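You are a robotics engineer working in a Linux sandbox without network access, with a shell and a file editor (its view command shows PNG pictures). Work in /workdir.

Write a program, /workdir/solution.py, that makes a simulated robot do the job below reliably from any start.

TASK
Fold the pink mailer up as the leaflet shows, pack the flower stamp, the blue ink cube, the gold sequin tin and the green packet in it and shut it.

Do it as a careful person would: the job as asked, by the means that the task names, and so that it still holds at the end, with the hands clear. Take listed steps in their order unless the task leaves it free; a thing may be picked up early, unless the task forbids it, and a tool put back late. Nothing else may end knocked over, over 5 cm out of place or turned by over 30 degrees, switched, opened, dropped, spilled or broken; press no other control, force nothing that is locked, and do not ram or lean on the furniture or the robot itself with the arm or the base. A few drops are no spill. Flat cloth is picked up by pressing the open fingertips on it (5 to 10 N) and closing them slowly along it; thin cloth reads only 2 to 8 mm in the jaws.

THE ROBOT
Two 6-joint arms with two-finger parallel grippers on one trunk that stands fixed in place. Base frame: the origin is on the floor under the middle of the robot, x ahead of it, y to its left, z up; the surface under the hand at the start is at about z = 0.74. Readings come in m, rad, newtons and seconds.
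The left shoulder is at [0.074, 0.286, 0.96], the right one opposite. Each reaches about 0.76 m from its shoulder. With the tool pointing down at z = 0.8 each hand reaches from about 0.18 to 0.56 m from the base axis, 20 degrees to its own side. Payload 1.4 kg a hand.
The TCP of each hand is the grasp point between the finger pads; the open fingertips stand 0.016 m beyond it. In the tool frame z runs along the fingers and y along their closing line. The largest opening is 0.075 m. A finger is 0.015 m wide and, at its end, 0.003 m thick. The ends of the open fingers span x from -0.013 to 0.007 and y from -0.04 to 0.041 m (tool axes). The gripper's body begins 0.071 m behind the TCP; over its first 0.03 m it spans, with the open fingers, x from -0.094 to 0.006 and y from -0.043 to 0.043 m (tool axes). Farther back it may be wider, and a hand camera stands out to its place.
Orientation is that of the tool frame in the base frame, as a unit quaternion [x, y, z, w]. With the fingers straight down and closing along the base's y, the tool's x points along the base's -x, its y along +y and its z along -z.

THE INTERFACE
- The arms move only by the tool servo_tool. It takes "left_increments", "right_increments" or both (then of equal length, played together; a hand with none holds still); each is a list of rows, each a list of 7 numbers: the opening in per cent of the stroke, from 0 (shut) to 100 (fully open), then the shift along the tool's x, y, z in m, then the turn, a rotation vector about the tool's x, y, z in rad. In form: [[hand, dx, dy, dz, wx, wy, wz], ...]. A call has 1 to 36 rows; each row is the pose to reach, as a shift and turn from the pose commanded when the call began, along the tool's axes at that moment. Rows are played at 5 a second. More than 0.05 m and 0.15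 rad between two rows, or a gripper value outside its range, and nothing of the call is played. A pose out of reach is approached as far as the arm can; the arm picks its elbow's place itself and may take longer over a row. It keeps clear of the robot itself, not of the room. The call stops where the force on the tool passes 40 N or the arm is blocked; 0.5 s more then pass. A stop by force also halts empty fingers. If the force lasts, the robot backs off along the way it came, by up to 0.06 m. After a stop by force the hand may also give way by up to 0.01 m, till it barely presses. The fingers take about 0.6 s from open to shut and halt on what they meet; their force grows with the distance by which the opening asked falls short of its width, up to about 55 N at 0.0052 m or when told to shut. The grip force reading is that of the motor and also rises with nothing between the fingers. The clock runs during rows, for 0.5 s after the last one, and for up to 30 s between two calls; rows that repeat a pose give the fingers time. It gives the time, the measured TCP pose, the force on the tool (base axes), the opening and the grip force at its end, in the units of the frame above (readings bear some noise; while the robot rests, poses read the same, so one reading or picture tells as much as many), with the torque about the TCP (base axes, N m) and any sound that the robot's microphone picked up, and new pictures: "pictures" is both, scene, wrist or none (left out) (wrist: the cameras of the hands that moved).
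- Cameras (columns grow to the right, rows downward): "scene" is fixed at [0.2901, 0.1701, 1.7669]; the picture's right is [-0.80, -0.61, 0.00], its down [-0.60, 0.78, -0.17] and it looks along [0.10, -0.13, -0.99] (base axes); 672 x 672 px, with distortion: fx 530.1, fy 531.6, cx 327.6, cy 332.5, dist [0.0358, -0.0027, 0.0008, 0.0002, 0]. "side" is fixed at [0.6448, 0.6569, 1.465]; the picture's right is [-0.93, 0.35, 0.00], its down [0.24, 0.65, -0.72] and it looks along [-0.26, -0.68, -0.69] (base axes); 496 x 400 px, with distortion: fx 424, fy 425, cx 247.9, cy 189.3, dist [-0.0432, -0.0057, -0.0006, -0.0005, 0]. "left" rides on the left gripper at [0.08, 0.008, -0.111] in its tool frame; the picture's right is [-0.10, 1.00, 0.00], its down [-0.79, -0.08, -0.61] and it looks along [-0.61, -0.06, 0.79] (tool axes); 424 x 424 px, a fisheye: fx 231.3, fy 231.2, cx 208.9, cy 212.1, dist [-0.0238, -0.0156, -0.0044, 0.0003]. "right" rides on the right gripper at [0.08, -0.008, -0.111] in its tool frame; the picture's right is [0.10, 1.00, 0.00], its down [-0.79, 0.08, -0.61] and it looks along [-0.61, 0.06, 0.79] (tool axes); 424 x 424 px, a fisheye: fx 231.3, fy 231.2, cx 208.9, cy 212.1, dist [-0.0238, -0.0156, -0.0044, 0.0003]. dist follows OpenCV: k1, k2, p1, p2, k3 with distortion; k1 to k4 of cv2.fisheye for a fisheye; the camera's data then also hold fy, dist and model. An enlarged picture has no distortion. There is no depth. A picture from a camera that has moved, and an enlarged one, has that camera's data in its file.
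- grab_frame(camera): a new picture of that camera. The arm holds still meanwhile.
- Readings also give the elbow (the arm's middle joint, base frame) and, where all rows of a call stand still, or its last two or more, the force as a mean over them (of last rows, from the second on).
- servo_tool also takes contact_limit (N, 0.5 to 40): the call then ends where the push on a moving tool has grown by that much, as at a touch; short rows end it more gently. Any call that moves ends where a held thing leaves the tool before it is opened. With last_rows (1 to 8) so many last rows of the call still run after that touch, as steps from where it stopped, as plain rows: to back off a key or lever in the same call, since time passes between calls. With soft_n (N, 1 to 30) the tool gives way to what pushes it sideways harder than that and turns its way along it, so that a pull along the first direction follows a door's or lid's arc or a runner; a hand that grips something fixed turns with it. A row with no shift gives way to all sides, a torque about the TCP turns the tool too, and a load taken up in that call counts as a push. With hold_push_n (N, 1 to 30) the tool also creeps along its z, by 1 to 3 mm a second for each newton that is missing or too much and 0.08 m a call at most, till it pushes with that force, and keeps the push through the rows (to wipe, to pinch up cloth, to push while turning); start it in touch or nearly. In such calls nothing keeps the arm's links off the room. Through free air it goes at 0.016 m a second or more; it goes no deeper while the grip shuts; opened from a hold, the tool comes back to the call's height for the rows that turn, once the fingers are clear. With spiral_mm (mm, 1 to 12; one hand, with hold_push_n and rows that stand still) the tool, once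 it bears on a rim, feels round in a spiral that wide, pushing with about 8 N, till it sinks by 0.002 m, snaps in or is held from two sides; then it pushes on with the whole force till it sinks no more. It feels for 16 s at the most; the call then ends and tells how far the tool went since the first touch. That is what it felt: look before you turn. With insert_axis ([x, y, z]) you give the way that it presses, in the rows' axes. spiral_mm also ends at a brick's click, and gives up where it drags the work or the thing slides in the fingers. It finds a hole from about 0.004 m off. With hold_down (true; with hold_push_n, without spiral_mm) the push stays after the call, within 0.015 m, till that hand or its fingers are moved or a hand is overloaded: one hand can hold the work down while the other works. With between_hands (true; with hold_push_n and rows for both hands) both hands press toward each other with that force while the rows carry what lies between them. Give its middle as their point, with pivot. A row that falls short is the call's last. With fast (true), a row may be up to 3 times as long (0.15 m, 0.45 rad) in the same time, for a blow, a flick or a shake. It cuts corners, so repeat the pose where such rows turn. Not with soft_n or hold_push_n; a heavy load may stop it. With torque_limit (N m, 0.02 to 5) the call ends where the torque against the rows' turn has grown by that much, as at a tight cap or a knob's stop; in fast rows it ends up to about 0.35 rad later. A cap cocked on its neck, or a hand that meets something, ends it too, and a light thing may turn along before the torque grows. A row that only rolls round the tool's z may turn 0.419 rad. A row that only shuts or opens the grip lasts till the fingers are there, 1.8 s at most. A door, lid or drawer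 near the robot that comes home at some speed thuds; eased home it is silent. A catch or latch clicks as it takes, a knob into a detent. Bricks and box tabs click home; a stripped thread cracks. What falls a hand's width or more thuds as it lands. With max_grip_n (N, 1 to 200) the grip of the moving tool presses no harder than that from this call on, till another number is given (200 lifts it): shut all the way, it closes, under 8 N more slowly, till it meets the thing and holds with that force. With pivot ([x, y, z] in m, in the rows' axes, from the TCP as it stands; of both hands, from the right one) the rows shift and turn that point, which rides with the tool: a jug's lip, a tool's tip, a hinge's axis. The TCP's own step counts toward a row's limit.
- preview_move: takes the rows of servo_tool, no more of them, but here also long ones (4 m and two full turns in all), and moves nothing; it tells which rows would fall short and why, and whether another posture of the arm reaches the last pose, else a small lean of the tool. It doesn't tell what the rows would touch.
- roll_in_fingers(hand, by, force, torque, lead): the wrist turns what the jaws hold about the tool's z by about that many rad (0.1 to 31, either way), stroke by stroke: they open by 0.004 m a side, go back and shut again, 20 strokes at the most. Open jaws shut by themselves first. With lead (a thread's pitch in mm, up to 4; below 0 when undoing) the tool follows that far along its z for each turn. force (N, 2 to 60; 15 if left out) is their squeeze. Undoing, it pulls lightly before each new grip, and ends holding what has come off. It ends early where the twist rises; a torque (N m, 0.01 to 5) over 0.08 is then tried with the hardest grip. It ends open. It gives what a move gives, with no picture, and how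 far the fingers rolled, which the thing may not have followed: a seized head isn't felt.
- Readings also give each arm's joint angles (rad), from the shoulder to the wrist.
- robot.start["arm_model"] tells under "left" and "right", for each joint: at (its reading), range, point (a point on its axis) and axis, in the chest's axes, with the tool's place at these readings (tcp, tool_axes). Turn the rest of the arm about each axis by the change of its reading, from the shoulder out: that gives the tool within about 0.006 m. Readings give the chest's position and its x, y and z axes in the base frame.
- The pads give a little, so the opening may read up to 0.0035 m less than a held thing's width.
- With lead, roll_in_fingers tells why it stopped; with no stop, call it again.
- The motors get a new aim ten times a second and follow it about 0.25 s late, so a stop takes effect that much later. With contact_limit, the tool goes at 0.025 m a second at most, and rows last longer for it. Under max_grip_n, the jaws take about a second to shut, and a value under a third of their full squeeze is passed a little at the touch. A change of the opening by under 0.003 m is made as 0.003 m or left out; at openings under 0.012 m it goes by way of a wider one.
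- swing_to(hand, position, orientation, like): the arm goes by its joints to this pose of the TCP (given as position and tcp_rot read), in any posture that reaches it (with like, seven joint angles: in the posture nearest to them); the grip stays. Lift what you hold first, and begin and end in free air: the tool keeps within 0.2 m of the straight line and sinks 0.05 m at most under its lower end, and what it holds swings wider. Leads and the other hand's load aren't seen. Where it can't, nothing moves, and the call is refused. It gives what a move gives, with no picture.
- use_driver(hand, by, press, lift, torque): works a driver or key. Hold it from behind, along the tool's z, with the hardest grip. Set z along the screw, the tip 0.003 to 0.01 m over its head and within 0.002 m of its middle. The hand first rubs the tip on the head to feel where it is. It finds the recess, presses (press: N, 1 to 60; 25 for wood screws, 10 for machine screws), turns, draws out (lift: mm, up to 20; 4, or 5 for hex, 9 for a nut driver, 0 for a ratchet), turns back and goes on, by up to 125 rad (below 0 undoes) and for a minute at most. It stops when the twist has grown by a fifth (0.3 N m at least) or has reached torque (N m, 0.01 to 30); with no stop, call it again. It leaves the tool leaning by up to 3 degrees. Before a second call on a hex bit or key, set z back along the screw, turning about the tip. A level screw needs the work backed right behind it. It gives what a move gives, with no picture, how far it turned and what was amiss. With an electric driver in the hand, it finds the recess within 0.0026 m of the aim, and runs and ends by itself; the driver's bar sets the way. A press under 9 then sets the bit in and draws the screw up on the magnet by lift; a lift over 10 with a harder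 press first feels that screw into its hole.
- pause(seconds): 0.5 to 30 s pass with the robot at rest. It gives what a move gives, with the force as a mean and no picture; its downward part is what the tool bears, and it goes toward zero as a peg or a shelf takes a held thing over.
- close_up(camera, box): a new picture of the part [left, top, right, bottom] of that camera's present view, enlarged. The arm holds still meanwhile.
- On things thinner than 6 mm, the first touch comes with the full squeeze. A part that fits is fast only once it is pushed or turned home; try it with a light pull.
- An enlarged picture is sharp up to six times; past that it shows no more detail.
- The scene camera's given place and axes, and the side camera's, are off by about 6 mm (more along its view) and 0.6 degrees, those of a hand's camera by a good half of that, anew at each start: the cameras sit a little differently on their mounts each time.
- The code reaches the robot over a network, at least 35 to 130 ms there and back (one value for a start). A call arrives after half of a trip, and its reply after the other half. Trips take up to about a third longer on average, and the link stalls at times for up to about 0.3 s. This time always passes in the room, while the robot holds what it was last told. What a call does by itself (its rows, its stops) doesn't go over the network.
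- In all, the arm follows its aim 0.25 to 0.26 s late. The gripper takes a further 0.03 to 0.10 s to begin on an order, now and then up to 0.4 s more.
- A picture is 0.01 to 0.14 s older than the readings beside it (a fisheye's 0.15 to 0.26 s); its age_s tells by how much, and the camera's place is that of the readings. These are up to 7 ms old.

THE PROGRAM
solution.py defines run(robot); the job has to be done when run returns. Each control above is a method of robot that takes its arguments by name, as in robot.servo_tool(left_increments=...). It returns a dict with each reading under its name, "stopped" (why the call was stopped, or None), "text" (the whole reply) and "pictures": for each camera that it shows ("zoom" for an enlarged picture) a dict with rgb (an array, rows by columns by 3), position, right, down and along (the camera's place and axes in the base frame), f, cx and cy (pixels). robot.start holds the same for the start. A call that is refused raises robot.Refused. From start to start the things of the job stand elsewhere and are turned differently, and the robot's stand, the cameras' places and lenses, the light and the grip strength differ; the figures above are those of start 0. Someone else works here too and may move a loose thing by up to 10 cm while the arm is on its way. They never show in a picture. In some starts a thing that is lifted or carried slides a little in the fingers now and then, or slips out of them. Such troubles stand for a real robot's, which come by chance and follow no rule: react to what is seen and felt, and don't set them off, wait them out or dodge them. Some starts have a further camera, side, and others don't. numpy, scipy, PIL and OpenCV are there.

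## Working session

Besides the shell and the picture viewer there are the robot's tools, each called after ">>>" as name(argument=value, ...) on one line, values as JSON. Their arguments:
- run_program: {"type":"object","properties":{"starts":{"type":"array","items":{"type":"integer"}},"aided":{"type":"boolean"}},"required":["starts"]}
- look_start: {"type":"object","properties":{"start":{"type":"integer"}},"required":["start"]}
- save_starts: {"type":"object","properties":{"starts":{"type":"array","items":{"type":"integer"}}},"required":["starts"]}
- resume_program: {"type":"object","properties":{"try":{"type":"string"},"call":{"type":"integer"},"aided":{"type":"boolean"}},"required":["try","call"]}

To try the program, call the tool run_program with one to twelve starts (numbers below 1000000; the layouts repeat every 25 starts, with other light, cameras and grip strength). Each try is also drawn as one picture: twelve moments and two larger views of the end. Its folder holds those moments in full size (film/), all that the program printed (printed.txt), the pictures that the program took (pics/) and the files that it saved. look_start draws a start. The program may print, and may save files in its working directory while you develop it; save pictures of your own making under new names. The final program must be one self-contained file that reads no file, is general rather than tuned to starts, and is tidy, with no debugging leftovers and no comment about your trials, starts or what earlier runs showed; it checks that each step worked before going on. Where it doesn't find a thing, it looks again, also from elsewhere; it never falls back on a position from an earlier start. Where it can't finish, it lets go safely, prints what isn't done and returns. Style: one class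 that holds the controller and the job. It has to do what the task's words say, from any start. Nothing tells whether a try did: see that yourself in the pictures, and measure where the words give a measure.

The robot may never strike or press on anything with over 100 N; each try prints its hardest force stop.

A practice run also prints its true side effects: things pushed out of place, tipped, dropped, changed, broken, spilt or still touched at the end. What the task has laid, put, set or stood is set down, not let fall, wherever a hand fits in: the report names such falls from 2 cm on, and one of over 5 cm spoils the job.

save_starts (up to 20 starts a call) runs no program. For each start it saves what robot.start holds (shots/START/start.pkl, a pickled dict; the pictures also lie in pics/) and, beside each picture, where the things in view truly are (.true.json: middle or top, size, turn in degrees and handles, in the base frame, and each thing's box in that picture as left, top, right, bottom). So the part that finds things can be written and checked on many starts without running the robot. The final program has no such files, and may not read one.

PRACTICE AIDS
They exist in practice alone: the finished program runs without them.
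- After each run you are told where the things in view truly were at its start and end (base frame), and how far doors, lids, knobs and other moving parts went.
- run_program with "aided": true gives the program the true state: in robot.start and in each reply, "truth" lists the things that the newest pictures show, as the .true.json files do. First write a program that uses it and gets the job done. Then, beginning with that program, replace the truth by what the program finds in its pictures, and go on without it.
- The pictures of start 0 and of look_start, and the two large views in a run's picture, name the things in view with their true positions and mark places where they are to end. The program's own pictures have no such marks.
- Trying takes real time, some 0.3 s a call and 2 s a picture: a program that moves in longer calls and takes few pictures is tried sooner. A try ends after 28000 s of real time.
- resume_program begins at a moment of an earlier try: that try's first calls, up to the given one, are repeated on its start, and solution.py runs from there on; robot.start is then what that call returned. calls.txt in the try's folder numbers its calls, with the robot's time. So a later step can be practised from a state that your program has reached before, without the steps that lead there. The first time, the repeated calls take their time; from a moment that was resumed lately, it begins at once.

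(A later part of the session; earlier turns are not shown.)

```bash
cd /workdir && cat src/e_pack.py && cat dev/relook.py
```

```text
    # -------------------------------------------------------------- packing

    def goods_view(self, camera):
        picture = self.picture(camera)
        return dict(self.view(picture), tints=tints(picture["colour"]))

    def see(self, name, view, shapes, middles):
        """Notes where a good lies, if a view shows it in one of some shapes near one of some places."""
        sight = np.inf if view["camera"] == "scene" else 330
        middles = [middle for middle in middles if np.linalg.norm((middle - view["place"])[:2]) < sight]
        if not middles:
            return False
        found = max((locate(view, shape, middles) for shape in shapes), key=lambda one: one.share)
        expected = name in self.goods and np.linalg.norm(found.place - self.goods[name].place) < 15
        if found.share < (0.5 if expected else found.shape.least_share):
            return False
        self.goods[name] = found
        return True

    def see_again(self, name, view):
        return name in self.goods and self.see(name, view, [self.goods[name].shape], [self.goods[name].place])

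    def find(self, *names):
        """Looks for goods; for those that stay hidden also from elsewhere, and then as they may have fallen."""
        views = []
        for poses in ({}, ASIDE, AHEAD, ABOVE):
            self.rest(*HANDS)
            if poses:
                self.travel({hand: [pose] for hand, pose in poses.items()}, step=45, swing=8, dwell=1)
            for camera in ("scene", "right", "left"):
                views.append(self.goods_view(camera))
                names = [name for name in names if not (self.see_again(name, views[-1])
                                                        or self.see(name, views[-1], [GOODS[name].upright], WHOLE_TABLE))]
                if not names:
                    return
        for name in names:
            if not (any(self.see(name, view, GOODS[name].fallen, WHOLE_TABLE) for view in views) or name in self.set_in):
                raise RuntimeError(f"the {name} cannot be seen")

    def is_inside(self, name):
        x, y, _ = self.local("left", self.goods[name].place)
        return abs(x) < 56 and abs(y) < 86

    def is_seated(self, name):
        """Whether a good lies in the box clear of where the tuck flap and the wings come down."""
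        seen = self.goods[name]
        x, y, _ = self.local("left", seen.place + seen.shape.marks[0][0] @ Rz(seen.yaw).T).T
        return self.is_inside(name) and x.min() > -54 and abs(y).max() < 83

    def box_points(self):
        return np.vstack([PANELS[name].rim @ turn.T + shift for name, (turn, shift) in self.panel_poses(self.state).items()])

    def choose_grip(self, name, box_points, hands=HANDS):
        """The best way to take a good: within reach, clear of box and other goods, and leaning as its slot asks."""
        seen, grips = self.goods[name], []
        others = [other.place + other.shape.height * Z + disc(max(other.shape.size))
                  for other in self.goods.values() if other is not seen]
        points = np.vstack([box_points - height * Z for height in (0, 45, 90)] + others)
        points = points[(np.linalg.norm((points - seen.place)[:, :2], axis=1) < 260) & (points[:, 2] > TABLE + 5)]
        for hand, yaw in itertools.product(hands, seen.yaw + np.arange(0, 360, 10)):
            off_course = abs(wrapped(yaw - bearing(seen.place - self.chains[hand].points[0])))
            askew = 0 if seen.shape.round else abs((yaw - seen.yaw + 45) % 90 - 45)
            if askew > 20 or off_course > 75 or (MIRROR[hand] @ seen.place)[1] < -130:
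                continue
            gap = min(FULL_GAP, max(seen.shape.size) + 20 + askew / 2)
            for pitch in sweep(0, 48, 4):
                height = 2.5 + 6 * np.sin(np.radians(pitch))
                tip, turn = seen.place + height * Z, Rz(yaw) @ Ry(-pitch) @ DOWN
                room = hand_clearance(tip, turn, gap, points) if len(points) else np.inf
                cramped = max(0, 8 - room) + max(0, 232 - (tip - 190 * turn[:, 2])[0])
                cost = 0.7 * abs(pitch - GOODS[name].pitch) + 1.5 * askew + 0.25 * off_course + 4 * cramped
                grips.append(SimpleNamespace(hand=hand, tip=tip, turn=turn, gap=gap, pitch=pitch,
                                             height=height, room=room, cost=cost))
        for hand in hands:
            self.use(hand, TIP)
        return next((grip for grip in sorted(grips, key=lambda grip: grip.cost)
                     if self.reaches(grip.hand, grip.tip, grip.turn, 3)), None)

    def go_round(self, hand, goal, **options):
        """Takes a hand to a waypoint in the base frame; once the lid stands, by a lane that passes its wing."""
        def in_lane(point):
            x, y, z = self.local(hand, point)
            return self.in_base(hand, at((min(x, 180), max(y, 250), z)))[0]

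        lane = [at(in_lane(self.aim(hand)[0])), at(in_lane(goal[0]), *goal[1:])] if self.locked else []
        self.travel({hand: lane + [goal]}, **options)

    def leave_goods(self, hand):
        self.rise(hand, 100)
        self.go_round(hand, self.in_base(hand, at((-10, 250, 130))))

    def approach(self, name):
        """Brings open fingers down round a good. Where it is not seen or felt to be, it is sought anew."""
        for number in range(6):
            grip, expected = self.choose_grip(name, self.box_points()), self.goods[name].place
            if grip is None:
                raise RuntimeError(f"the {name} is out of reach")
            self.rest(*HANDS)
            self.go_round(grip.hand, at(grip.tip + (60 + grip.pitch) * Z, grip.turn, grip.gap), swing=8, dwell=2)
            view = self.goods_view(grip.hand)
            seen = self.see_again(name, view)
            # The hand's slanted view tells little along its line of sight.
            sight, shift = expected - view["place"], self.goods[name].place - expected
            shift -= sight * (shift @ sight) / (sight @ sight)
            in_place = np.linalg.norm(shift) < 15
            if in_place and (seen or number > 1):
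                grip.tip = grip.tip + shift * (1, 1, 0)
                self.travel({grip.hand: [at(grip.tip + 30 * Z), at(grip.tip + 12 * Z), at(grip.tip + 4 * Z), at(grip.tip)]},
                            step=15, dwell=1)
                if self.borne(grip.hand) < 8 + 2 * number:
                    return grip
            self.leave_goods(grip.hand)
            if in_place:
                self.find(name)
        raise RuntimeError(f"the {name} is not where it is expected")

    def holds(self, grip):
        return max(12, grip.width - 8) < self.gap(grip.hand) < grip.width + 4

    def check_hold(self, grip):
        if not self.holds(grip):
            raise RuntimeError(f"the {grip.hand} hand does not hold the good")

    def set_down(self, grip, tip):
        """Lowers a held good till it bears, lets go of it and lifts the hand."""
        hand = grip.hand
        for height in (12, 5, 0, -3):
            self.travel({hand: [at(tip + height * Z)]}, step=8, dwell=1)
            if self.borne(hand) > 12:
                break
        self.check_hold(grip)
        self.travel({hand: [at(gap=min(FULL_GAP, grip.width + 9))]}, dwell=3, grip=200)
        self.rise(hand, 100)

    def carry(self, name, deliver):
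        """Picks a good up and has it delivered; after trouble it is set down where it was taken."""
        grip = self.approach(name)
        hand = grip.hand
        self.travel({hand: [at(gap=0)]}, dwell=5, grip=15)
        grip.width = self.gap(hand)
        grip.length = max(self.goods[name].shape.size, key=lambda side: abs(side - grip.width))
        try:
            self.check_hold(grip)
            self.travel({hand: [at(grip.tip + (85 if self.is_inside(name) and self.locked else 30) * Z)]}, step=15)
            self.check_hold(grip)
            deliver(name, grip)
        except RuntimeError:
            if self.holds(grip):
                self.rise(hand, 100)
                self.go_round(hand, at(grip.tip + 90 * Z, grip.turn))
                self.set_down(grip, grip.tip)
            self.leave_goods(hand)
            raise

    def park(self, name, grip):
        """Sets a held good down on a free spot on its hand's side."""
        wanted, options = {"left": ((340, 540), (sweep(320, 440, 20), sweep(520, 600, 20))),
                           "right": ((460, -280), (sweep(360, 560, 20), sweep(-400, -200, 20)))}[grip.hand]
        others = [other.place[:2] for its, other in self.goods.items() if its != name]
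        free = [(x, y) for x, y in itertools.product(*options) if np.linalg.norm(vec(x, y) - others, axis=1).min() > 90]
        x, y = min(free, key=lambda spot: np.linalg.norm(np.subtract(spot, wanted))
                   + 12 * max(0.0, 15 - self.clearance((*spot, 0), disc(100))))
        tip = vec(x, y, TABLE + grip.height)
        turn = Rz(bearing(tip - self.chains[grip.hand].points[0])) @ Ry(-min(grip.pitch, 40)) @ DOWN
        self.travel({grip.hand: [at(vec(440, (grip.tip[1] + y) / 2, tip[2] + 45)), at(tip + 30 * Z, turn)]})
        self.check_hold(grip)
        self.set_down(grip, tip)
        self.goods[name].place = vec(x, y, TABLE)

    def fetch_far_goods(self):
        """Moves goods aside that the raised lid would later shield from the hands."""
        origin, axes = table_pose(*self.places["pack"])
        poses = {name: panel_pose(name, back=90, lid=-25) for name in ("lid", "tuck", "left_wing", "right_wing")}
        lid = np.vstack([(PANELS[name].rim @ turn.T + shift) @ axes.T + origin for name, (turn, shift) in poses.items()])
        self.find(*GOODS)
        for name in sorted(GOODS, key=lambda name: self.goods[name].place[0]):
            side = "left" if self.goods[name].place[1] > origin[1] + 100 else "right"
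            grip = self.choose_grip(name, lid, [side])
            if grip is None or grip.room < 0:
                self.carry(name, self.park)
                self.find(name)

    def put_in(self, name, grip):
        """Takes a held good over the side wall and sets it down in its slot."""
        hand, good = grip.hand, GOODS[name]
        height = max(45, self.aim(hand)[0][2] - TABLE)
        self.go_round(hand, self.in_base(hand, at((-25, 220, height), Ry(-good.pitch))), dwell=1)
        self.check_hold(grip)
        self.look()
        slot = MIRROR[hand] @ vec(3 + good.row * (51 - grip.length / 2), 34 * good.column, 3 + grip.height)
        over = slot + vec(-10 * good.row, 0, 88)
        turn = self.posture(hand, (slot, over), (Rz(-yaw) @ Ry(-good.pitch - more) for more in (0, 5, 10) for yaw in (0, 8, 16)))
        self.go(hand, at((-25, 170, over[2]), turn), at(over * (0, 1, 1) - 25 * X), at(over))
        self.check_hold(grip)
        self.go(hand, at(over - 62 * Z), step=15)
        self.set_down(grip, self.in_base(hand, at(slot))[0])
        self.goods[name].place = self.in_base(hand, at(slot - grip.height * Z))[0]
        self.set_in.add(name)
        self.go(hand, at((-25, 100, 115)))

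    def pack(self, name):
        """Puts a good in the box, and sets it right if it has come to lie in the lid's way or in another's slot."""
        self.bring_near()
        self.find(name)
        if not self.is_seated(name):
            self.carry(name, self.put_in)
        elif name not in self.set_in:
            self.set_in.add(name)
            grip = self.choose_grip(name, self.box_points())
            if grip is not None and grip.room > 0:
                self.carry(name, self.put_in)
        self.find(name)
        if not self.is_seated(name):
            raise RuntimeError(f"the {name} does not lie well in the box")
import sys,pickle,importlib.util,numpy as np,cv2
sp=importlib.util.spec_from_file_location('f','/workdir/final.py'); F=importlib.util.module_from_spec(sp); sp.loader.exec_module(F)
np.set_printoptions(precision=1,suppress=True)
def relook(run,k,loose=None,shift=(0,0,0)):
    d=pickle.load(open(f'/workdir/runs/{run}/look_{k:02d}.pkl','rb')); st=pickle.load(open(f'/workdir/runs/{run}/state_{d["step"]}.pkl','rb'))
    P=F.Packer.__new__(F.Packer); P.chains=d['chains']; P.state,P.covariance=[a.copy() for a in d['before']]; P.locked=set(st['locked'])
    P.state[48:50]+=shift[:2]; P.state[53]+=np.radians(shift[2])
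    pics={}
    for p in d['pics']:
        c=cv2.GaussianBlur(p['rgb'].astype(np.float32),(0,0),0.7); l=c.sum(2); pics[p['camera']]=dict(p,colour=c,light=l,pink=(l-3*c[...,1])/(l+40))
    P.picture=lambda cam:pics[cam]
    fit=P.fit
    def f(*a): r=fit(*a); P.share=r[2]; return r
    P.fit=f; loose=loose or d['loose']
    try: P.look(**loose)
    except RuntimeError as e: print(e)
    print(run,k,f'{P.share:.2f}',P.box_place(),{n:round(P.angle(n)) for n in loose},'was',d['after'][48:50])
    return P
if __name__=='__main__': relook(sys.argv[1],int(sys.argv[2]))
```

```bash
cd /workdir && cat src/a_base.py
```

```text
"""Folds the pink mailer up, packs the four goods in it and shuts it.

Lengths are in mm, forces in N and angles in degrees (joints and the state
estimate are in radians). The mailer's frame has its origin on the table under
the middle of its base, x toward the lid and y to the left. Waypoints in that
frame are written for the left hand and are mirrored for the right one.
"""
import itertools
import re
from types import SimpleNamespace

import cv2
import numpy as np
from scipy.spatial.transform import Rotation

TABLE = 740.0
X, Y, Z = np.eye(3)
NONE = np.zeros(3)
DOWN = np.diag([-1.0, 1.0, -1.0])
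HANDS = ("left", "right")
OTHER = {"left": "right", "right": "left"}
MIRROR = {"left": np.eye(3), "right": np.diag([1.0, -1.0, 1.0])}


# ---------------------------------------------------------------- geometry

def vec(*values):
    return np.array(values, float)


def rotation(vector):
    return cv2.Rodrigues(np.asarray(vector, float))[0]


def rotvec(matrix):
    return Rotation.from_matrix(matrix).as_rotvec()


def Rx(angle):
    return rotation(X * np.radians(angle))


def Ry(angle):
    return rotation(Y * np.radians(angle))


def Rz(angle):
    return rotation(Z * np.radians(angle))


def bearing(vector):
    return np.degrees(np.arctan2(vector[1], vector[0]))


def wrapped(angle):
    return (angle + 180) % 360 - 180


def sweep(first, last, pitch):
    """Values from first to last, no more than pitch apart."""
    return np.linspace(first, last, int(np.ceil(abs(last - first) / pitch)) + 1)


def arc(hinge, flat, angle, radius, behind=0.0):
    """A point on, or behind, a flap that lay along flat and has risen by angle."""
    c, s = np.cos(np.radians(angle)), np.sin(np.radians(angle))
    return hinge + radius * (flat * c + Z * s) + behind * (flat * s - Z * c)


def at(tip=None, turn=None, gap=None, push=None):
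    """A waypoint: place, turn from fingers-down, opening and force. None keeps the last."""
    return tuple(None if part is None else np.asarray(part, float) for part in (tip, turn, gap, push))


def table_pose(x, y, heading):
    return vec(x, y, TABLE), Rz(heading)


# -------------------------------------------------------------- the mailer

def blank_panels():
    """Each panel of the die-cut blank with its parent, hinge and outline."""
    def flipped(points):
        return [(x, -y) for x, y in points][::-1]

    notch = [(-124.3 + 11 * np.cos(a), 11 * np.sin(a)) for a in np.radians(sweep(90, -90, 30))]
    corner = [(277.5 + 22 * np.sin(a), 60.2 + 22 * np.cos(a)) for a in np.radians(sweep(90, 0, 22.5))]
    halves = {
        "base": (None, 0.0, 1, [(61.5, 98.2), (-61.5, 98.2)]),
        "front": ("base", -61.5, 1, [(-61.5, 94.8), (-124.3, 94.8)] + notch[:4]),
        "back": ("base", 61.5, -1, [(124.7, 94.8), (61.5, 94.8)]),
        "lid": ("back", 124.7, -1, [(243.8, 87.4), (124.7, 87.4)]),
        "tuck": ("lid", 243.8, -1, corner[::-1] + [(243.8, 82.2)]),
    }
    sides = {
        "front_ear": ("front", [(-122, 94.8), (-64.3, 94.8), (-64.3, 148), (-68, 152), (-106, 152), (-120, 127)]),
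        "back_ear": ("back", [(64.3, 94.8), (122, 94.8), (120, 127), (106, 152), (68, 152), (64.3, 148)]),
        "outer": ("base", [(-61.5, 98.2), (61.5, 98.2), (62.8, 105), (62.8, 161.3), (-62.8, 161.3), (-62.8, 105)]),
        "top": ("outer", [(-58.7, 161.3), (58.7, 161.3), (58.4, 168.1), (-58.4, 168.1)]),
        "inner": ("top", [(-58.4, 168.1), (58.4, 168.1), (55.8, 228.5), (44.5, 228.5), (42.5, 231.5), (22.5, 231.5),
                          (20.5, 228.5), (-20.5, 228.5), (-22.5, 231.5), (-42.5, 231.5), (-44.5, 228.5),
                          (-55.8, 228.5)]),
        "wing": ("lid", [(127, 87.4), (236, 87.4), (217.5, 140.5), (177, 140.5), (163, 132.5), (151, 124),
                         (139, 112.5), (132, 104), (128, 96)]),
    }
    panels = {name: panel(parent, vec(x, 0, 1.5), sign * Y, half + flipped(half))
              for name, (parent, x, sign, half) in halves.items()}
    for hand, sign in zip(HANDS, (1, -1)):
        for name, (parent, points) in sides.items():
            panels[f"{hand}_{name}"] = panel(f"{hand}_{parent}" if parent in sides else parent,
                                             vec(0, sign * points[0][1], 1.5), sign * X,
                                             points if sign > 0 else flipped(points))
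    return panels


def panel(parent, hinge, axis, points):
    """A panel, with points along its rim and the outward direction at each."""
    corners = np.c_[np.array(points, float), np.full(len(points), 1.5)]
    rim, outward, outline = [], [], []
    for a, b in zip(corners, np.roll(corners, -1, 0)):
        length = np.linalg.norm(b - a)
        if length > 0.1:
            count = max(1, round(length / 4))
            rim += [a + (b - a) * (i + 0.5) / count for i in range(count)]
            outward += [np.cross(b - a, Z) / length] * count
            outline += [a + (b - a) * t for t in sweep(0, 1, 15 / length)[:-1]]
    return SimpleNamespace(parent=parent, hinge=hinge, axis=axis, rim=np.array(rim),
                           outward=np.array(outward), outline=np.array(outline))


PANELS = blank_panels()
HINGES = list(PANELS)[1:]
SLOTS = [panel(None, NONE, X, [(x - 12.5, y - 2.2), (x - 12.5, y + 2.2), (x + 12.5, y + 2.2), (x + 12.5, y - 2.2)])
         for x in (-32.5, 32.5) for y in (-91.4, 91.4)]
FRONT_HINGE, BACK_HINGE = PANELS["front"].hinge, PANELS["back"].hinge
SIDE_HINGE, WING_HINGE = PANELS["left_outer"].hinge, PANELS["left_wing"].hinge


def hangs_on(name, hinge):
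    return name is not None and (name == hinge or hangs_on(PANELS[name].parent, hinge))


def panel_pose(name, **angles):
    """The turn and shift that take a panel from the flat blank to its folded place."""
    flap = PANELS[name]
    if flap.parent is None:
        return np.eye(3), NONE
    turn, shift = panel_pose(flap.parent, **angles)
    fold = rotation(flap.axis * np.radians(angles.get(name, 0.0)))
    return turn @ fold, turn @ (flap.hinge - fold @ flap.hinge) + shift


def on_panel(name, point, **angles):
    turn, shift = panel_pose(name, **angles)
    return turn @ point + shift


def on_lid(lid, above=0.0):
    return on_panel("lid", vec(208.8, -5, -above), back=90.5, lid=lid)


def on_tuck(lid, tuck, radius, above=0.0):
    return on_panel("tuck", vec(243.8 + radius, -5, -above), back=90.5, lid=lid, tuck=tuck)


def span(near, far, push):
    """The waypoint with a fingertip at each of two points of the lid."""
    across = far - near
    return at((near + far) / 2, Ry(-bearing(across[::2])) @ Rz(-90) @ Ry(-35), np.linalg.norm(across), push)


def pressing(lid, force, above=0.0):
    return span(on_lid(lid, above) - Ry(-8) @ X * 66, on_lid(lid, above), -force * Z)


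def crease_torque(angle, rest):
    """What it takes, in N mm, to bend a crease of the lid from its rest to an angle."""
    return 2.7 * min(angle - rest + 18, 0.45 * angle + 25)


# ---------------------------------------------------------------- the arms

FULL_GAP = 75.0
TIP, HEEL, PAD = vec(0, 0, 16), vec(6, 0, 16), vec(-5, 0, 2)
JOINT_STIFFNESS = vec(180, 280, 110, 11.5, 14, 9) * 1000
LINK_MASSES = vec(1.5, 1.0, 0.45, 0.4, 0.7)
MOVING_JOINTS = [0, 1, 3, 4, 5, 6]


def arm_chain(model, chest):
    def joints(key):
        return np.array(model[key], float)[MOVING_JOINTS]

    axes = joints("axis")
    return SimpleNamespace(at=joints("at"), range=joints("range"), points=1000 * (joints("point") + chest),
                           axes=axes / np.linalg.norm(axes, axis=1)[:, None],
                           tcp=1000 * (np.array(model["tcp"]) + chest),
                           turn=Rotation.from_matrix(np.array(model["tool_axes"]).T).as_matrix())


def forward(chain, joints):
    """The tool's place and turn, and a point and the axis of each joint."""
    turn, shift, points, axes = np.eye(3), NONE, [], []
    for point, axis, change in zip(chain.points, chain.axes, joints - chain.at):
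        points.append(turn @ point + shift)
        axes.append(turn @ axis)
        step = rotation(axis * change)
        shift = shift + turn @ (point - step @ point)
        turn = turn @ step
    return turn @ chain.tcp + shift, turn @ chain.turn, np.array(points), np.array(axes)


def inverse(chain, place, turn, joints, sag, spot):
    """Joints that bring a spot of the tool to a pose, and what is missed. The turn gives way first."""
    low, high = chain.range[:, 0] + 0.03, chain.range[:, 1] - 0.03
    low[2] = 0.55
    low, high = low + sag, high + sag
    for weight in (200.0, 15.0):
        for _ in range(25):
            tcp, now, points, axes = forward(chain, joints)
            here = tcp + now @ spot
            error = np.r_[place - here, weight * cv2.Rodrigues(turn @ now.T)[0].ravel()]
            if np.linalg.norm(error) < 0.1:
                return joints, 0.0, 0.0
            jacobian = np.c_[np.cross(axes, here - points), weight * axes].T
            free, damping = np.ones(6, bool), 2.5e-4 * weight ** 2 + error @ error
            for _ in range(3):
                used = jacobian * free
                change = np.linalg.solve(used.T @ used + damping * np.eye(6), used.T @ error)
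                stuck = ((joints <= low) & (change < 0)) | ((joints >= high) & (change > 0))
                if not (stuck & free).any():
                    break
                free &= ~stuck
            joints = np.clip(joints + change * min(1, 0.3 / (abs(change).max() + 1e-12)), low, high)
            if abs(change).max() < 1e-3:
                break
    return joints, np.linalg.norm(error[:3]), np.degrees(np.linalg.norm(error[3:]) / weight)


def weight_torques(chain, joints):
    """What the arm's own weight asks of joints two to five, in N m."""
    tcp, turn, points, axes = forward(chain, joints)
    middles = np.vstack([(points[1:4] + points[2:5]) / 2, points[4], tcp + turn @ vec(-44, 0, -90)])
    levers = [LINK_MASSES[j - 1:] @ (middles[j - 1:] - points[j]) for j in range(1, 5)]
    return -0.00981 * np.cross(axes[1:5], levers)[:, 2]


def pad_corner(turn, side, gap):
    """The lowest corner of the fingertip that stands on the given side."""
    tool = turn @ DOWN
    return vec(6 if tool[2, 0] < 0 else -4.9, np.sign(tool[:, 1] @ side) * gap / 2, 16)


# ------------------------------------------------------------ the estimate

# Per arm: shift and turn of its mount, joint offsets, sag, shift and turn of its camera.
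ARM_STATE = {"left": 0, "right": 21}
SCENE_STATE, BOX_STATE = 42, 48
HINGE_STATE = {name: 54 + i for i, name in enumerate(HINGES)}
STATE_SIZE = 54 + len(HINGES)


def first_estimate():
    state = np.zeros(STATE_SIZE)
    for first in ARM_STATE.values():
        state[first + 11:first + 15] = 0.0005, 0.0018, 0.008, 0.012
    state[BOX_STATE + 2] = TABLE
    arm = np.r_[8, 8, 4, np.radians([0.3, 0.6, 1, 1, 1, 2.5, 2.5, 2.5]), 0.001, 0.0015, 0.005, 0.008,
                4, 4, 4, np.radians([0.3] * 3)]
    spread = np.r_[arm, arm, 6, 6, 9, np.radians([0.6] * 3), 100, 100, 0.1, 1e-4, 1e-4, 0.3, [1e-3] * len(HINGES)]
    return state, np.diag(spread ** 2)


def robust_step(jacobian, misses, weight, scale, prior, pull):
    """One Gauss-Newton step with Cauchy weights; gives the step and the information after it."""
    step = np.zeros(jacobian.shape[1])
    for _ in range(5):
        weights = weight / (scale ** 2 + (misses - jacobian @ step) ** 2)
        information = jacobian.T @ (jacobian * weights[:, None]) + prior
        step = np.linalg.solve(information, jacobian.T @ (weights * misses) - prior @ pull)
    return step, information


# ---------------------------------------------------------------- pictures

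def project(view, points):
    x, y, z = ((np.reshape(points, (-1, 3)) - view["place"]) @ view["axes"]).T
    dist = view.get("dist")
    if view.get("model") == "fisheye":
        radius = np.hypot(x, y) + 1e-12
        angle = np.minimum(np.arctan2(radius, z), 1.35)
        scale = angle * np.polyval([*dist[::-1], 1], angle ** 2) / radius
        x, y = x * scale, y * scale
    else:
        x, y = x / np.maximum(z, 5), y / np.maximum(z, 5)
        if dist is not None:
            r2 = x * x + y * y
            scale = np.polyval([dist[4], dist[1], dist[0], 1], r2)
            x, y = (x * scale + 2 * dist[2] * x * y + dist[3] * (r2 + 2 * x * x),
                    y * scale + 2 * dist[3] * x * y + dist[2] * (r2 + 2 * y * y))
    return np.c_[view["f"] * x + view["cx"], view.get("fy", view["f"]) * y + view["cy"]]


def sample(image, pixels, outside=np.nan):
    pixels = pixels.astype(np.float32)
    return cv2.remap(image, pixels[..., 0], pixels[..., 1], cv2.INTER_LINEAR, borderValue=outside)


def from_above(view, image, xs, ys, height, outside=0.0):
    """An image laid out on a level grid, rows along x and columns along y."""
    grid = np.stack(np.meshgrid(xs, ys, [height], indexing="ij"), -1)
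    return sample(image, project(view, grid).reshape(len(xs), len(ys), 2), outside)


def fill(mask, pixels, value=1):
    cv2.fillPoly(mask, [np.round(np.clip(pixels, -3e3, 3e3) * 8).astype(np.int32)], value, cv2.LINE_8, 3)


def image_normals(view, points, along):
    """The pixels of points on an edge, and the edge's normal there."""
    pixels = project(view, points)
    tangent = project(view, points + along) - pixels
    return pixels, tangent[:, ::-1] * vec(1, -1) / (np.linalg.norm(tangent, axis=1)[:, None] + 1e-9)


def finger_edges(gap):
    """Points on the outline of the fingertips, the way each edge runs, and which finger it is of."""
    edges = [((6, 0, 16), (-4.9, 0, 16), 4), ((-4.9, 0, 16), (-16, 0, 4), 8), ((-16, 0, 4), (-26.6, 0, -13), 12),
             ((6, 2.9, 16), (6, 0, 16), 3), ((6, 7.66, -10.9), (6, 2.9, 16), 12),
             ((6, 15.6, -30), (6, 7.66, -10.9), 12)]
    points = np.vstack([a + np.outer(np.linspace(0.15, 0.85, n), np.subtract(b, a)) for a, b, n in edges])
    along = np.vstack([np.tile(np.subtract(b, a) / 100, (n, 1)) for a, b, n in edges])
    points, flip = points + Y * gap / 2, MIRROR["right"]
    return np.r_[points, points @ flip], np.r_[along, along @ flip], np.repeat([1, -1], len(points))


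def silhouette(view, poses):
    """The mask of the posed panels in a view."""
    mask = np.zeros(view["pink"].shape, np.uint8)
    for name, (turn, shift) in poses.items():
        outline = PANELS[name].outline @ turn.T + shift
        for face in (-1.5, 0, 1.5):
            fill(mask, project(view, outline + face * turn[:, 2]))
        if name == "base":
            for slot in SLOTS:
                fill(mask, project(view, slot.outline @ turn.T + shift), 0)
    return mask


def silhouette_edges(view, poses):
    """Rim points that stand against the background: place, pixel, outward normal and panel."""
    parts = []
    for name, flap in [*PANELS.items(), *(("base", slot) for slot in SLOTS)]:
        turn, shift = poses[name]
        rim, outward, face = flap.rim @ turn.T + shift, flap.outward @ turn.T, 1.5 * turn[:, 2]
        middle, normals = image_normals(view, rim, np.cross(turn[:, 2], outward))
        normals *= np.where(((project(view, rim + outward) - middle) * normals).sum(1) < 0, -1, 1)[:, None]
        rim = rim + np.where(((project(view, rim + face) - middle) * normals).sum(1) < 0, -1, 1)[:, None] * face
        parts.append((rim, project(view, rim), normals, np.full(len(rim), name)))
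    rim, pixels, normals, names = map(np.concatenate, zip(*parts))
    rays = rim - view["place"]
    beside = sample(silhouette(view, poses).astype(np.float32), pixels[:, None] + vec(1.8, 2.8)[:, None] * normals[:, None])
    keep = (rays @ view["axes"][:, 2] > 0.45 * np.linalg.norm(rays, axis=1)) & (beside.max(1) < 0.5)
    return rim[keep], pixels[keep], normals[keep], names[keep]


def pink_edges(view, pixels, normals, reach):
    """How far along each normal the pink ends, and whether it was seen to end against no hand."""
    offsets = np.arange(-reach - 2, reach + 2.01, 0.5)
    grid = pixels[:, None] + offsets[:, None] * normals[:, None]
    pink, light = sample(view["pink"], grid), sample(view["light"], grid)
    drop = np.nan_to_num(pink[:, :-4] - pink[:, 4:])
    drop[light[:, 4:] < 0.4 * light[:, :-4]] = 0
    offsets = offsets[2:-2]
    best = np.clip((drop * np.exp(-0.5 * (offsets / reach / 1.5) ** 2)).argmax(1), 1, len(offsets) - 2)
    before, peak, after = (drop[np.arange(len(best)), best + k] for k in (-1, 0, 1))
    fraction = np.clip(0.5 * (before - after) / np.minimum(before - 2 * peak + after, -1e-9), -1, 1)
    return offsets[best] + 0.5 * fraction, peak > 0.05
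```

```bash
cd /workdir && cat src/b_control.py src/c_vision.py
```

```text
class Packer:
    """Drives the two arms, keeps an estimate of them and of the mailer, and does the job."""

    def __init__(self, robot):
        self.robot = robot
        self.reading = dict(robot.start)
        chest = np.array(robot.start["chest position"])
        self.chains = {hand: arm_chain(robot.start["arm_model"][hand], chest) for hand in HANDS}
        self.state, self.covariance = first_estimate()
        self.joints, self.sent, self.pushes, self.astray = {}, {}, {}, set()
        self.gaps = {hand: FULL_GAP for hand in HANDS}
        self.spots = {hand: TIP for hand in HANDS}
        self.lose_command()
        self.clicks, self.swaying = 0, False
        self.locked = set()
        self.room = None
        self.places = {}
        self.goods = {}
        self.set_in = set()

    # ------------------------------------------------------------ readings

    def call(self, name, **arguments):
        try:
            reply = getattr(self.robot, name)(**arguments)
        except self.robot.Refused as refusal:
            raise RuntimeError(f"{name} was refused: {refusal}") from refusal
        self.reading.update(reply)
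        self.clicks += str(reply.get("heard")).count("click")
        self.swaying = name in ("servo_tool", "swing_to")
        return reply

    def read_joints(self, hand):
        return np.array(self.reading[f"{hand}_joint angles"], float)[MOVING_JOINTS]

    def read_pose(self, hand):
        return (1000 * np.array(self.reading[f"{hand}_position"]),
                Rotation.from_quat(self.reading[f"{hand}_tcp_rot"]).as_matrix())

    def gap(self, hand):
        return 1000 * self.reading[f"{hand}_finger_gap"]

    def borne(self, hand):
        """The upward force on a hand."""
        return self.reading[f"{hand}_contact_force"][2]

    # ----------------------------------------- where the hands truly stand

    def sag(self, hand, torques, state):
        arm = state[ARM_STATE[hand]:]
        return np.r_[0, arm[6:11]] + np.r_[0, arm[11:15] * torques, 0]

    def tool_pose(self, hand, joints, state=None, torques=None):
        """The true pose of a tool whose motors read these joints."""
        state = self.state if state is None else state
        chain, arm = self.chains[hand], state[ARM_STATE[hand]:]
        torques = weight_torques(chain, joints) if torques is None else torques
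        tcp, turn = forward(chain, joints + self.sag(hand, torques, state))[:2]
        mount = rotation(arm[3:6])
        return mount @ (tcp - chain.points[0]) + chain.points[0] + arm[:3], mount @ turn

    def solve(self, hand, place, turn, joints):
        """Motor angles that truly bring the hand's spot to a pose, and what is missed."""
        chain, arm = self.chains[hand], self.state[ARM_STATE[hand]:]
        back = rotation(arm[3:6]).T
        sag = self.sag(hand, weight_torques(chain, joints), self.state)
        place = back @ (place - chain.points[0] - arm[:3]) + chain.points[0]
        joints, short, askew = inverse(chain, place, back @ turn, joints + sag, sag, self.spots[hand])
        return joints - self.sag(hand, weight_torques(chain, joints - sag), self.state), short, askew

    def aim(self, hand):
        tcp, turn = self.tool_pose(hand, self.joints[hand])
        return tcp + turn @ self.spots[hand], turn

    def spot(self, hand):
        tcp, turn = self.tool_pose(hand, self.read_joints(hand))
        return tcp + turn @ self.spots[hand], turn

    def use(self, hand, spot):
        """Names the point of the tool that the next waypoints are for."""
        self.spots[hand] = MIRROR[hand] @ spot

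    def local(self, hand, point):
        origin, axes = self.box_pose()
        return (point - origin) @ axes @ MIRROR[hand]

    def in_base(self, hand, waypoint, pose=None):
        origin, axes = pose or self.box_pose()
        axes = axes @ MIRROR[hand]
        tip, turn, gap, push = waypoint
        return at(None if tip is None else origin + axes @ tip,
                  None if turn is None else axes @ turn @ MIRROR[hand] @ DOWN,
                  gap, None if push is None else axes @ push)

    def reaches(self, hand, place, turn, spare=15.0):
        """Whether a pose in the base frame is within easy reach, with the wrist clear of the trunk."""
        outward = Rz(bearing(place - self.chains[hand].points[0])) @ X
        easy = vec(np.radians(bearing(outward)), 0.7, 1.6, 0.9, 1.57, 0.0)
        _, short, askew = self.solve(hand, place + spare * outward, turn, easy)
        return short < 1 and askew < 0.5 and (place - 190 * turn[:, 2])[0] > 205

    def posture(self, hand, tips, turns):
        """The first of some turns with which the hand reaches all the tips."""
        for turn in turns:
            if all(self.reaches(hand, *self.in_base(hand, at(tip, turn))[:2]) for tip in tips):
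                return turn
        raise RuntimeError(f"the {hand} hand does not reach the mailer")

    # -------------------------------------------------------------- moving

    def lose_command(self):
        """Goes on from the readings where the commanded pose is not known."""
        for hand in HANDS:
            self.joints[hand], self.sent[hand] = self.read_joints(hand), self.read_pose(hand)
            self.pushes[hand] = NONE
            self.astray.add(hand)

    def regain_command(self, hand):
        """Makes the commanded pose known again. The hand must be in free air."""
        if hand in self.astray:
            tcp, turn = forward(self.chains[hand], self.joints[hand])[:2]
            self.call("swing_to", hand=hand, position=(tcp / 1000).tolist(),
                      orientation=Rotation.from_matrix(turn).as_quat().tolist())
            self.sent[hand] = tcp, turn
            self.astray.discard(hand)

    def interpolate(self, ways, step, swing):
        """Cuts the hands' ways into rows; the hands pass their waypoints together."""
        now = {hand: (*self.aim(hand), self.gaps[hand], self.pushes[hand]) for hand in ways}
        rows = {hand: [] for hand in ways}
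        for waypoints in itertools.zip_longest(*ways.values(), fillvalue=at()):
            goals = {hand: [old if new is None else new for old, new in zip(now[hand], waypoint)]
                     for hand, waypoint in zip(ways, waypoints)}
            changes = {hand: (goal[0] - now[hand][0], rotvec(now[hand][1].T @ goal[1]),
                              goal[2] - now[hand][2], goal[3] - now[hand][3]) for hand, goal in goals.items()}
            count = max(1, *(int(np.ceil(np.linalg.norm(part) / most - 1e-6)) for change in changes.values()
                             for part, most in zip(change, (step, np.radians(swing), FULL_GAP, 4.0))))
            for hand, (shift, twist, opening, force) in changes.items():
                tip, turn, gap, push = now[hand]
                rows[hand] += [(tip + t * shift, turn @ rotation(t * twist), gap + t * opening, push + t * force)
                               for t in np.arange(1, count + 1) / count]
            now = goals
        return rows

    def commands(self, hand, rows):
        """The pose to command for each row: the soft joints are led by what its force takes."""
        chain, joints, poses = self.chains[hand], self.joints[hand], []
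        for tip, turn, gap, push in rows:
            joints, short, askew = self.solve(hand, tip, turn, joints)
            if short > 4 or askew > 25:
                raise RuntimeError(f"a place is out of the {hand} hand's reach")
            tcp, tool, points, axes = forward(chain, joints)
            lead = np.cross(axes, tcp + tool @ self.spots[hand] - points) @ push / JOINT_STIFFNESS
            poses.append((*forward(chain, joints + lead)[:2], float(gap)))
        return poses, joints

    def play(self, poses, options):
        """Sends poses to the robot, with rows put in between where two lie far apart."""
        rows, last = {hand: [] for hand in poses}, dict(self.sent)
        for row in zip(*poses.values()):
            changes = {hand: (tcp - last[hand][0], rotvec(last[hand][1].T @ turn), gap)
                       for hand, (tcp, turn, gap) in zip(poses, row)}
            count = 1 + max(int(max(np.linalg.norm(shift) / 49, np.linalg.norm(twist) / 0.148))
                            for shift, twist, _ in changes.values())
            for hand, (shift, twist, gap) in changes.items():
                tcp, turn = last[hand]
                rows[hand] += [(tcp + t * shift, turn @ rotation(t * twist), gap) for t in np.arange(1, count + 1) / count]
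                last[hand] = rows[hand][-1][:2]
        for first in range(0, len(next(iter(rows.values()))), 36):
            increments = {}
            for hand in rows:
                origin, axes = self.sent[hand]
                increments[f"{hand}_increments"] = [
                    np.r_[np.clip(100 * gap / FULL_GAP, 0, 100), (tcp - origin) @ axes / 1000, rotvec(axes.T @ turn)].tolist()
                    for tcp, turn, gap in rows[hand][first:first + 36]]
            reply = self.call("servo_tool", **increments, **options)
            if reply["stopped"] and "left the tool" in reply["stopped"]:
                done = first + int(re.search(r"row (\d+)", reply["stopped"]).group(1)) - 1
                self.astray.update(rows)
                self.sent.update({hand: self.read_pose(hand) for hand in rows})
                return self.play({hand: rows[hand][done:] for hand in rows}, options)
            if reply["stopped"] or "out of reach" in reply["text"]:
                self.lose_command()
                raise RuntimeError(reply["stopped"] or "a pose was out of reach")
            self.sent.update({hand: rows[hand][first:first + 36][-1][:2] for hand in rows})

    def travel(self, ways, step=25.0, swing=6.3, dwell=0, grip=None):
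        """Moves hands through waypoints in the base frame."""
        rows = self.interpolate(ways, step, swing)
        plans = {hand: self.commands(hand, rows[hand]) for hand in rows}
        for hand in rows:
            self.joints[hand], self.gaps[hand], self.pushes[hand] = plans[hand][1], *rows[hand][-1][2:]
        self.play({hand: poses + poses[-1:] * dwell for hand, (poses, _) in plans.items()},
                  {} if grip is None else {"max_grip_n": grip})

    def together(self, ways, **options):
        self.travel({hand: [self.in_base(hand, waypoint) for waypoint in way] for hand, way in ways.items()}, **options)

    def go(self, hand, *way, **options):
        self.together({hand: way}, **options)

    def wait(self, seconds):
        self.call("pause", seconds=seconds)

    # -------------------------------------------------------------- seeing

    def box_pose(self, state=None):
        box = (self.state if state is None else state)[BOX_STATE:]
        return box[:3].copy(), rotation([box[3], box[4], 0]) @ rotation(box[5] * Z)

    def box_place(self):
        """The mailer's x, y and heading."""
        box = self.state[BOX_STATE:]
        return vec(box[0], box[1], wrapped(np.degrees(box[5])))

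    def angle(self, name):
        return np.degrees(self.state[HINGE_STATE[name]])

    def panel_poses(self, state):
        origin, axes = self.box_pose(state)
        angles = {name: np.degrees(state[i]) for name, i in HINGE_STATE.items()}
        poses = {name: panel_pose(name, **angles) for name in PANELS}
        return {name: (axes @ turn, axes @ shift + origin) for name, (turn, shift) in poses.items()}

    def assume(self, index, value, spread):
        self.covariance[index, :] = self.covariance[:, index] = 0
        self.state[index], self.covariance[index, index] = value, spread ** 2

    def assume_place(self, place, spread=15.0):
        self.assume(BOX_STATE, place[0], spread)
        self.assume(BOX_STATE + 1, place[1], spread)
        self.assume(BOX_STATE + 5, np.radians(place[2]), spread / 150)

    def assume_angles(self, angles, spread=4.0):
        for name, angle in angles.items():
            self.assume(HINGE_STATE[name], np.radians(angle), np.radians(spread))

    def picture(self, camera, box=None):
        """A new picture, with its pinkness and with what the arm read once it had come to rest."""
        if self.swaying:
            self.wait(0.8)
        if box is None:
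            shot = self.call("grab_frame", camera=camera)["pictures"][camera]
        else:
            shot = self.call("close_up", camera=camera, box=[int(edge) for edge in box])["pictures"]["zoom"]
        colour = cv2.GaussianBlur(shot["rgb"].astype(np.float32), (0, 0), 0.7)
        light = colour.sum(2)
        picture = dict(shot, camera=camera, colour=colour, light=light,
                       pink=(light - 3 * colour[..., 1]) / (light + 40),
                       told=(1000 * np.asarray(shot["position"]), np.c_[shot["right"], shot["down"], shot["along"]]))
        if camera in HANDS:
            joints, (tcp, turn) = self.read_joints(camera), self.read_pose(camera)
            place, axes = picture["told"]
            picture.update(joints=joints, torques=weight_torques(self.chains[camera], joints),
                           mount=((place - tcp) @ turn, turn.T @ axes))
        return picture

    def camera_pose(self, picture, state):
        camera = picture["camera"]
        if camera not in HANDS:
            place, axes = picture["told"]
            return place + state[SCENE_STATE:SCENE_STATE + 3], rotation(state[SCENE_STATE + 3:SCENE_STATE + 6]) @ axes
        tcp, turn = self.tool_pose(camera, picture["joints"], state, picture["torques"])
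        place, axes = picture["mount"]
        arm = state[ARM_STATE[camera]:]
        return tcp + turn @ (place + arm[15:18]), turn @ rotation(arm[18:21]) @ axes

    def view(self, picture, state=None, play=np.zeros(6)):
        place, axes = self.camera_pose(picture, self.state if state is None else state)
        return dict(picture, place=place + play[:3], axes=rotation(play[3:]) @ axes)

    def fit_fingers(self, hand):
        """Finds how a hand's camera sits from the outline of its own fingertips."""
        picture = self.picture(hand, (120, 140, 300, 320))
        points, along, finger = finger_edges(self.gap(hand))
        light = cv2.GaussianBlur(picture["light"], (0, 0), 0.7)
        mount = slice(ARM_STATE[hand] + 15, ARM_STATE[hand] + 21)
        state, prior = self.state.copy(), np.linalg.inv(self.covariance)

        def seated(error):
            return dict(picture, place=picture["mount"][0] + error[:3], axes=rotation(error[3:]) @ picture["mount"][1])

        for reach in (30, 30, 20, 12, 8, 5, 4, 4):
            pixels, normals = image_normals(seated(state[mount]), points, along)
            normals *= -finger[:, None]
            offsets = np.arange(-reach - 2, reach + 2.01, 0.25)
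            profile = sample(light, pixels[:, None] + offsets[:, None] * normals[:, None])
            rise = np.nan_to_num(profile[:, 8:] - profile[:, :-8])
            jacobian = np.zeros((len(points), STATE_SIZE))
            jacobian[:, mount] = np.transpose([((project(seated(state[mount] + nudge), points) - pixels) * normals).sum(1)
                                               for nudge in 1e-5 * np.eye(6)]) / 1e-5
            step, information = robust_step(jacobian, offsets[4:-4][rise.argmax(1)], 0.5 * (rise.max(1) > 25),
                                            max(0.7, reach / 4), prior, state - self.state)
            state += step
        self.state, self.covariance = state, np.linalg.inv(information)

    def edge_terms(self, picture, state, first, poses, reach):
        """The misses of the mailer's outline in a picture and how they change with the state."""
        view = self.view(picture, state, state[first:first + 6])
        rim, pixels, normals, names = silhouette_edges(view, poses)
        if len(rim) < 3:
            return np.zeros((0, len(state))), np.zeros(0)
        misses, seen = pink_edges(view, pixels, normals, reach)
        rim, pixels, normals, names = rim[seen], pixels[seen], normals[seen], names[seen]
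        slope = np.transpose([((project(view, rim + 0.1 * axis) - pixels) * normals).sum(1) for axis in (X, Y, Z)]) / 0.1
        by_camera = -np.c_[slope, np.cross(rim - view["place"], slope)]
        jacobian = np.zeros((len(rim), len(state)))
        jacobian[:, first:first + 6] = by_camera
        place, axes = self.camera_pose(picture, state)
        own = ARM_STATE.get(picture["camera"], SCENE_STATE)
        for i in range(own, own + (21 if picture["camera"] in HANDS else 6)):
            nudged = state.copy()
            nudged[i] += 1e-5
            new_place, new_axes = self.camera_pose(picture, nudged)
            twist = new_axes @ np.linalg.inv(axes)
            jacobian[:, i] = by_camera @ np.r_[new_place - place, twist[2, 1], twist[0, 2], twist[1, 0]] / 1e-5
        jacobian[:, BOX_STATE:BOX_STATE + 6] = np.c_[slope, np.cross(rim - self.box_pose(state)[0], slope)]
        for hinge, i in HINGE_STATE.items():
            moves = np.isin(names, [name for name in PANELS if hangs_on(name, hinge)])
            turn, shift = poses[hinge]
            levers = rim[moves] - turn @ PANELS[hinge].hinge - shift
            jacobian[moves, i] = np.cross(levers, slope[moves]) @ turn @ PANELS[hinge].axis
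        return jacobian, misses[seen]

    def fit(self, pictures, reaches):
        """Fits arms, cameras and mailer to its outline; gives the new estimate and the share of edges that agree."""
        start = np.r_[self.state, np.zeros(6 * len(pictures))]
        play = np.concatenate([np.repeat((0.6, 0.002) if picture["camera"] in HANDS else (0.2, 0.0003), 3)
                               for picture in pictures])
        prior = np.diag(np.r_[np.zeros(STATE_SIZE), play ** -2])
        prior[:STATE_SIZE, :STATE_SIZE] = np.linalg.inv(self.covariance)
        state = start.copy()
        for reach in reaches:
            poses = self.panel_poses(state)
            jacobian, misses = map(np.concatenate, zip(*(
                self.edge_terms(picture, state, STATE_SIZE + 6 * k, poses, reach) for k, picture in enumerate(pictures))))
            step, information = robust_step(jacobian, misses, 0.3, max(0.6, reach / 4), prior, state - start)
            state += step
        covariance = np.linalg.inv(information)[:STATE_SIZE, :STATE_SIZE]
        return state[:STATE_SIZE], covariance, (abs(misses) < 1.2).sum() / (len(misses) + 20)

    def agreement(self, views, state):
        """How much pink, less how much table, the mailer would cover in the views."""
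        poses = self.panel_poses(state)
        return sum(float(view["evidence"][silhouette(view, poses) > 0].sum()) for view in views)

    def evidence(self, picture):
        pink = picture["pink"]
        return dict(self.view(picture), evidence=np.clip(pink / 0.04 - 1, 0, 1) - np.clip(-pink / 0.03 - 0.3, 0, 1))

    def search_hinges(self, pictures, loose, place):
        """The angles of loose hinges that agree best with the pictures if the mailer is at a place, and how well."""
        views, trial, angles = [self.evidence(picture) for picture in pictures], self.state.copy(), {}
        trial[[BOX_STATE, BOX_STATE + 1, BOX_STATE + 5]] = *place[:2], np.radians(place[2])
        for name in (name for name in loose if name not in self.locked):
            scores = {}
            for angle in sweep(*loose[name], 4):
                trial[HINGE_STATE[name]] = np.radians(angle)
                scores[angle] = self.agreement(views, trial) - 0.3 * abs(angle - self.angle(name))
            angles[name] = max(scores, key=scores.get)
            trial[HINGE_STATE[name]] = np.radians(angles[name])
        return SimpleNamespace(angles=angles, score=self.agreement(views, trial))

    def search_box(self, picture, headings):
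        """Finds the mailer, in its present shape, anywhere on the table in a scene picture."""
        view, pitch = self.evidence(picture), 4.0
        xs, ys = np.arange(-200, 1100, pitch), np.arange(-700, 900, pitch)
        evidence = from_above(view, view["evidence"], xs, ys, TABLE)
        around, trial, best = np.arange(-320, 321, pitch), self.state.copy(), (0.0, None)
        x, y = trial[BOX_STATE:BOX_STATE + 2]
        for heading in headings:
            trial[BOX_STATE + 5] = np.radians(heading)
            mask = silhouette(view, self.panel_poses(trial)).astype(np.float32)
            shape = from_above(view, mask, x + around, y + around, TABLE)
            scores = cv2.matchTemplate(evidence, shape, cv2.TM_CCORR)
            i, j = np.unravel_index(scores.argmax(), scores.shape)
            if scores[i, j] > max(best[0], 0.25 * shape.sum()):
                best = scores[i, j], (xs[i] - around[0], ys[j] - around[0], heading)
        if best[1] is None:
            raise RuntimeError("the mailer is not seen")
        return vec(*best[1])

    def follow_box(self, pictures, spread, **loose):
        """Loosens the mailer's place by spread, or takes a new one if it has been moved."""
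        place = self.box_place()
        found = self.search_box(pictures[0], place[2] + sweep(-28, 28, 4))
        if (np.linalg.norm((found - place) * (1, 1, 2)) > 15
                and self.search_hinges(pictures, loose, found).score > self.search_hinges(pictures, loose, place).score):
            self.assume_place(found)
        else:
            for i, more in ((BOX_STATE, spread), (BOX_STATE + 1, spread), (BOX_STATE + 5, spread / 150)):
                self.covariance[i, i] += more ** 2

    def look(self, **loose):
        """Measures the mailer's place and its hinges; loose ones are sought between two angles."""
        pictures = [self.picture(camera) for camera in ("scene",) + HANDS]
        self.follow_box(pictures, 8.0, **loose)
        self.assume_angles({name: self.angle(name) for name in HINGES if abs(self.angle(name)) > 3}, 3.0)
        self.assume_angles(dict.fromkeys(self.locked, 90), 0.5)
        for reaches in ((20, 14, 10, 6), (8, 6, 4, 3, 3)):
            self.assume_angles(self.search_hinges(pictures, loose, self.box_place()).angles)
            state, covariance, share = self.fit(pictures, reaches)
            self.state[BOX_STATE:] = state[BOX_STATE:]
        if share < 0.5:
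            raise RuntimeError("the mailer does not look as expected")
        self.state, self.covariance = state, covariance

    def map_room(self, picture):
        """For each spot of the table, the distance to the nearest thing other than the blank."""
        view = self.view(picture)
        red, green = picture["colour"][..., 0], picture["colour"][..., 1]
        warmth = (red - green) / (red + green + 25)
        blank = silhouette(view, self.panel_poses(self.state))
        margin, ring = (cv2.dilate(blank, np.ones((size, size), np.uint8)) for size in (9, 41))
        table = np.percentile(warmth[ring > margin], 25)
        taken = ((warmth > table + 0.06) & (margin == 0)).astype(np.uint8)
        for hand in HANDS:
            tcp, _, points, _ = forward(self.chains[hand], self.read_joints(hand))
            for a, b, radius in zip(points[1:5], [*points[2:5], tcp], (70, 60, 70, 115)):
                ends = np.round(project(view, [a, b])).astype(int).tolist()
                cv2.line(taken, *ends, 0, int(2 * radius * view["f"] / np.linalg.norm(a - view["place"])))
        taken = from_above(view, taken, np.arange(0, 1000, 4.0), np.arange(-500, 700, 4.0), TABLE)
        for operation, size in ((cv2.MORPH_OPEN, 4), (cv2.MORPH_CLOSE, 13)):
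            taken = cv2.morphologyEx(taken, operation, np.ones((size, size), np.uint8))
        self.room = 4 * cv2.distanceTransform(1 - taken, cv2.DIST_L2, 5) - 4 * cv2.distanceTransform(taken, cv2.DIST_L2, 5)

    def clearance(self, place, points):
        origin, axes = table_pose(*place)
        x, y, _ = (points @ axes.T + origin).T
        return sample(self.room, np.c_[(y + 500) / 4, x / 4][None], 0.0).min()
```

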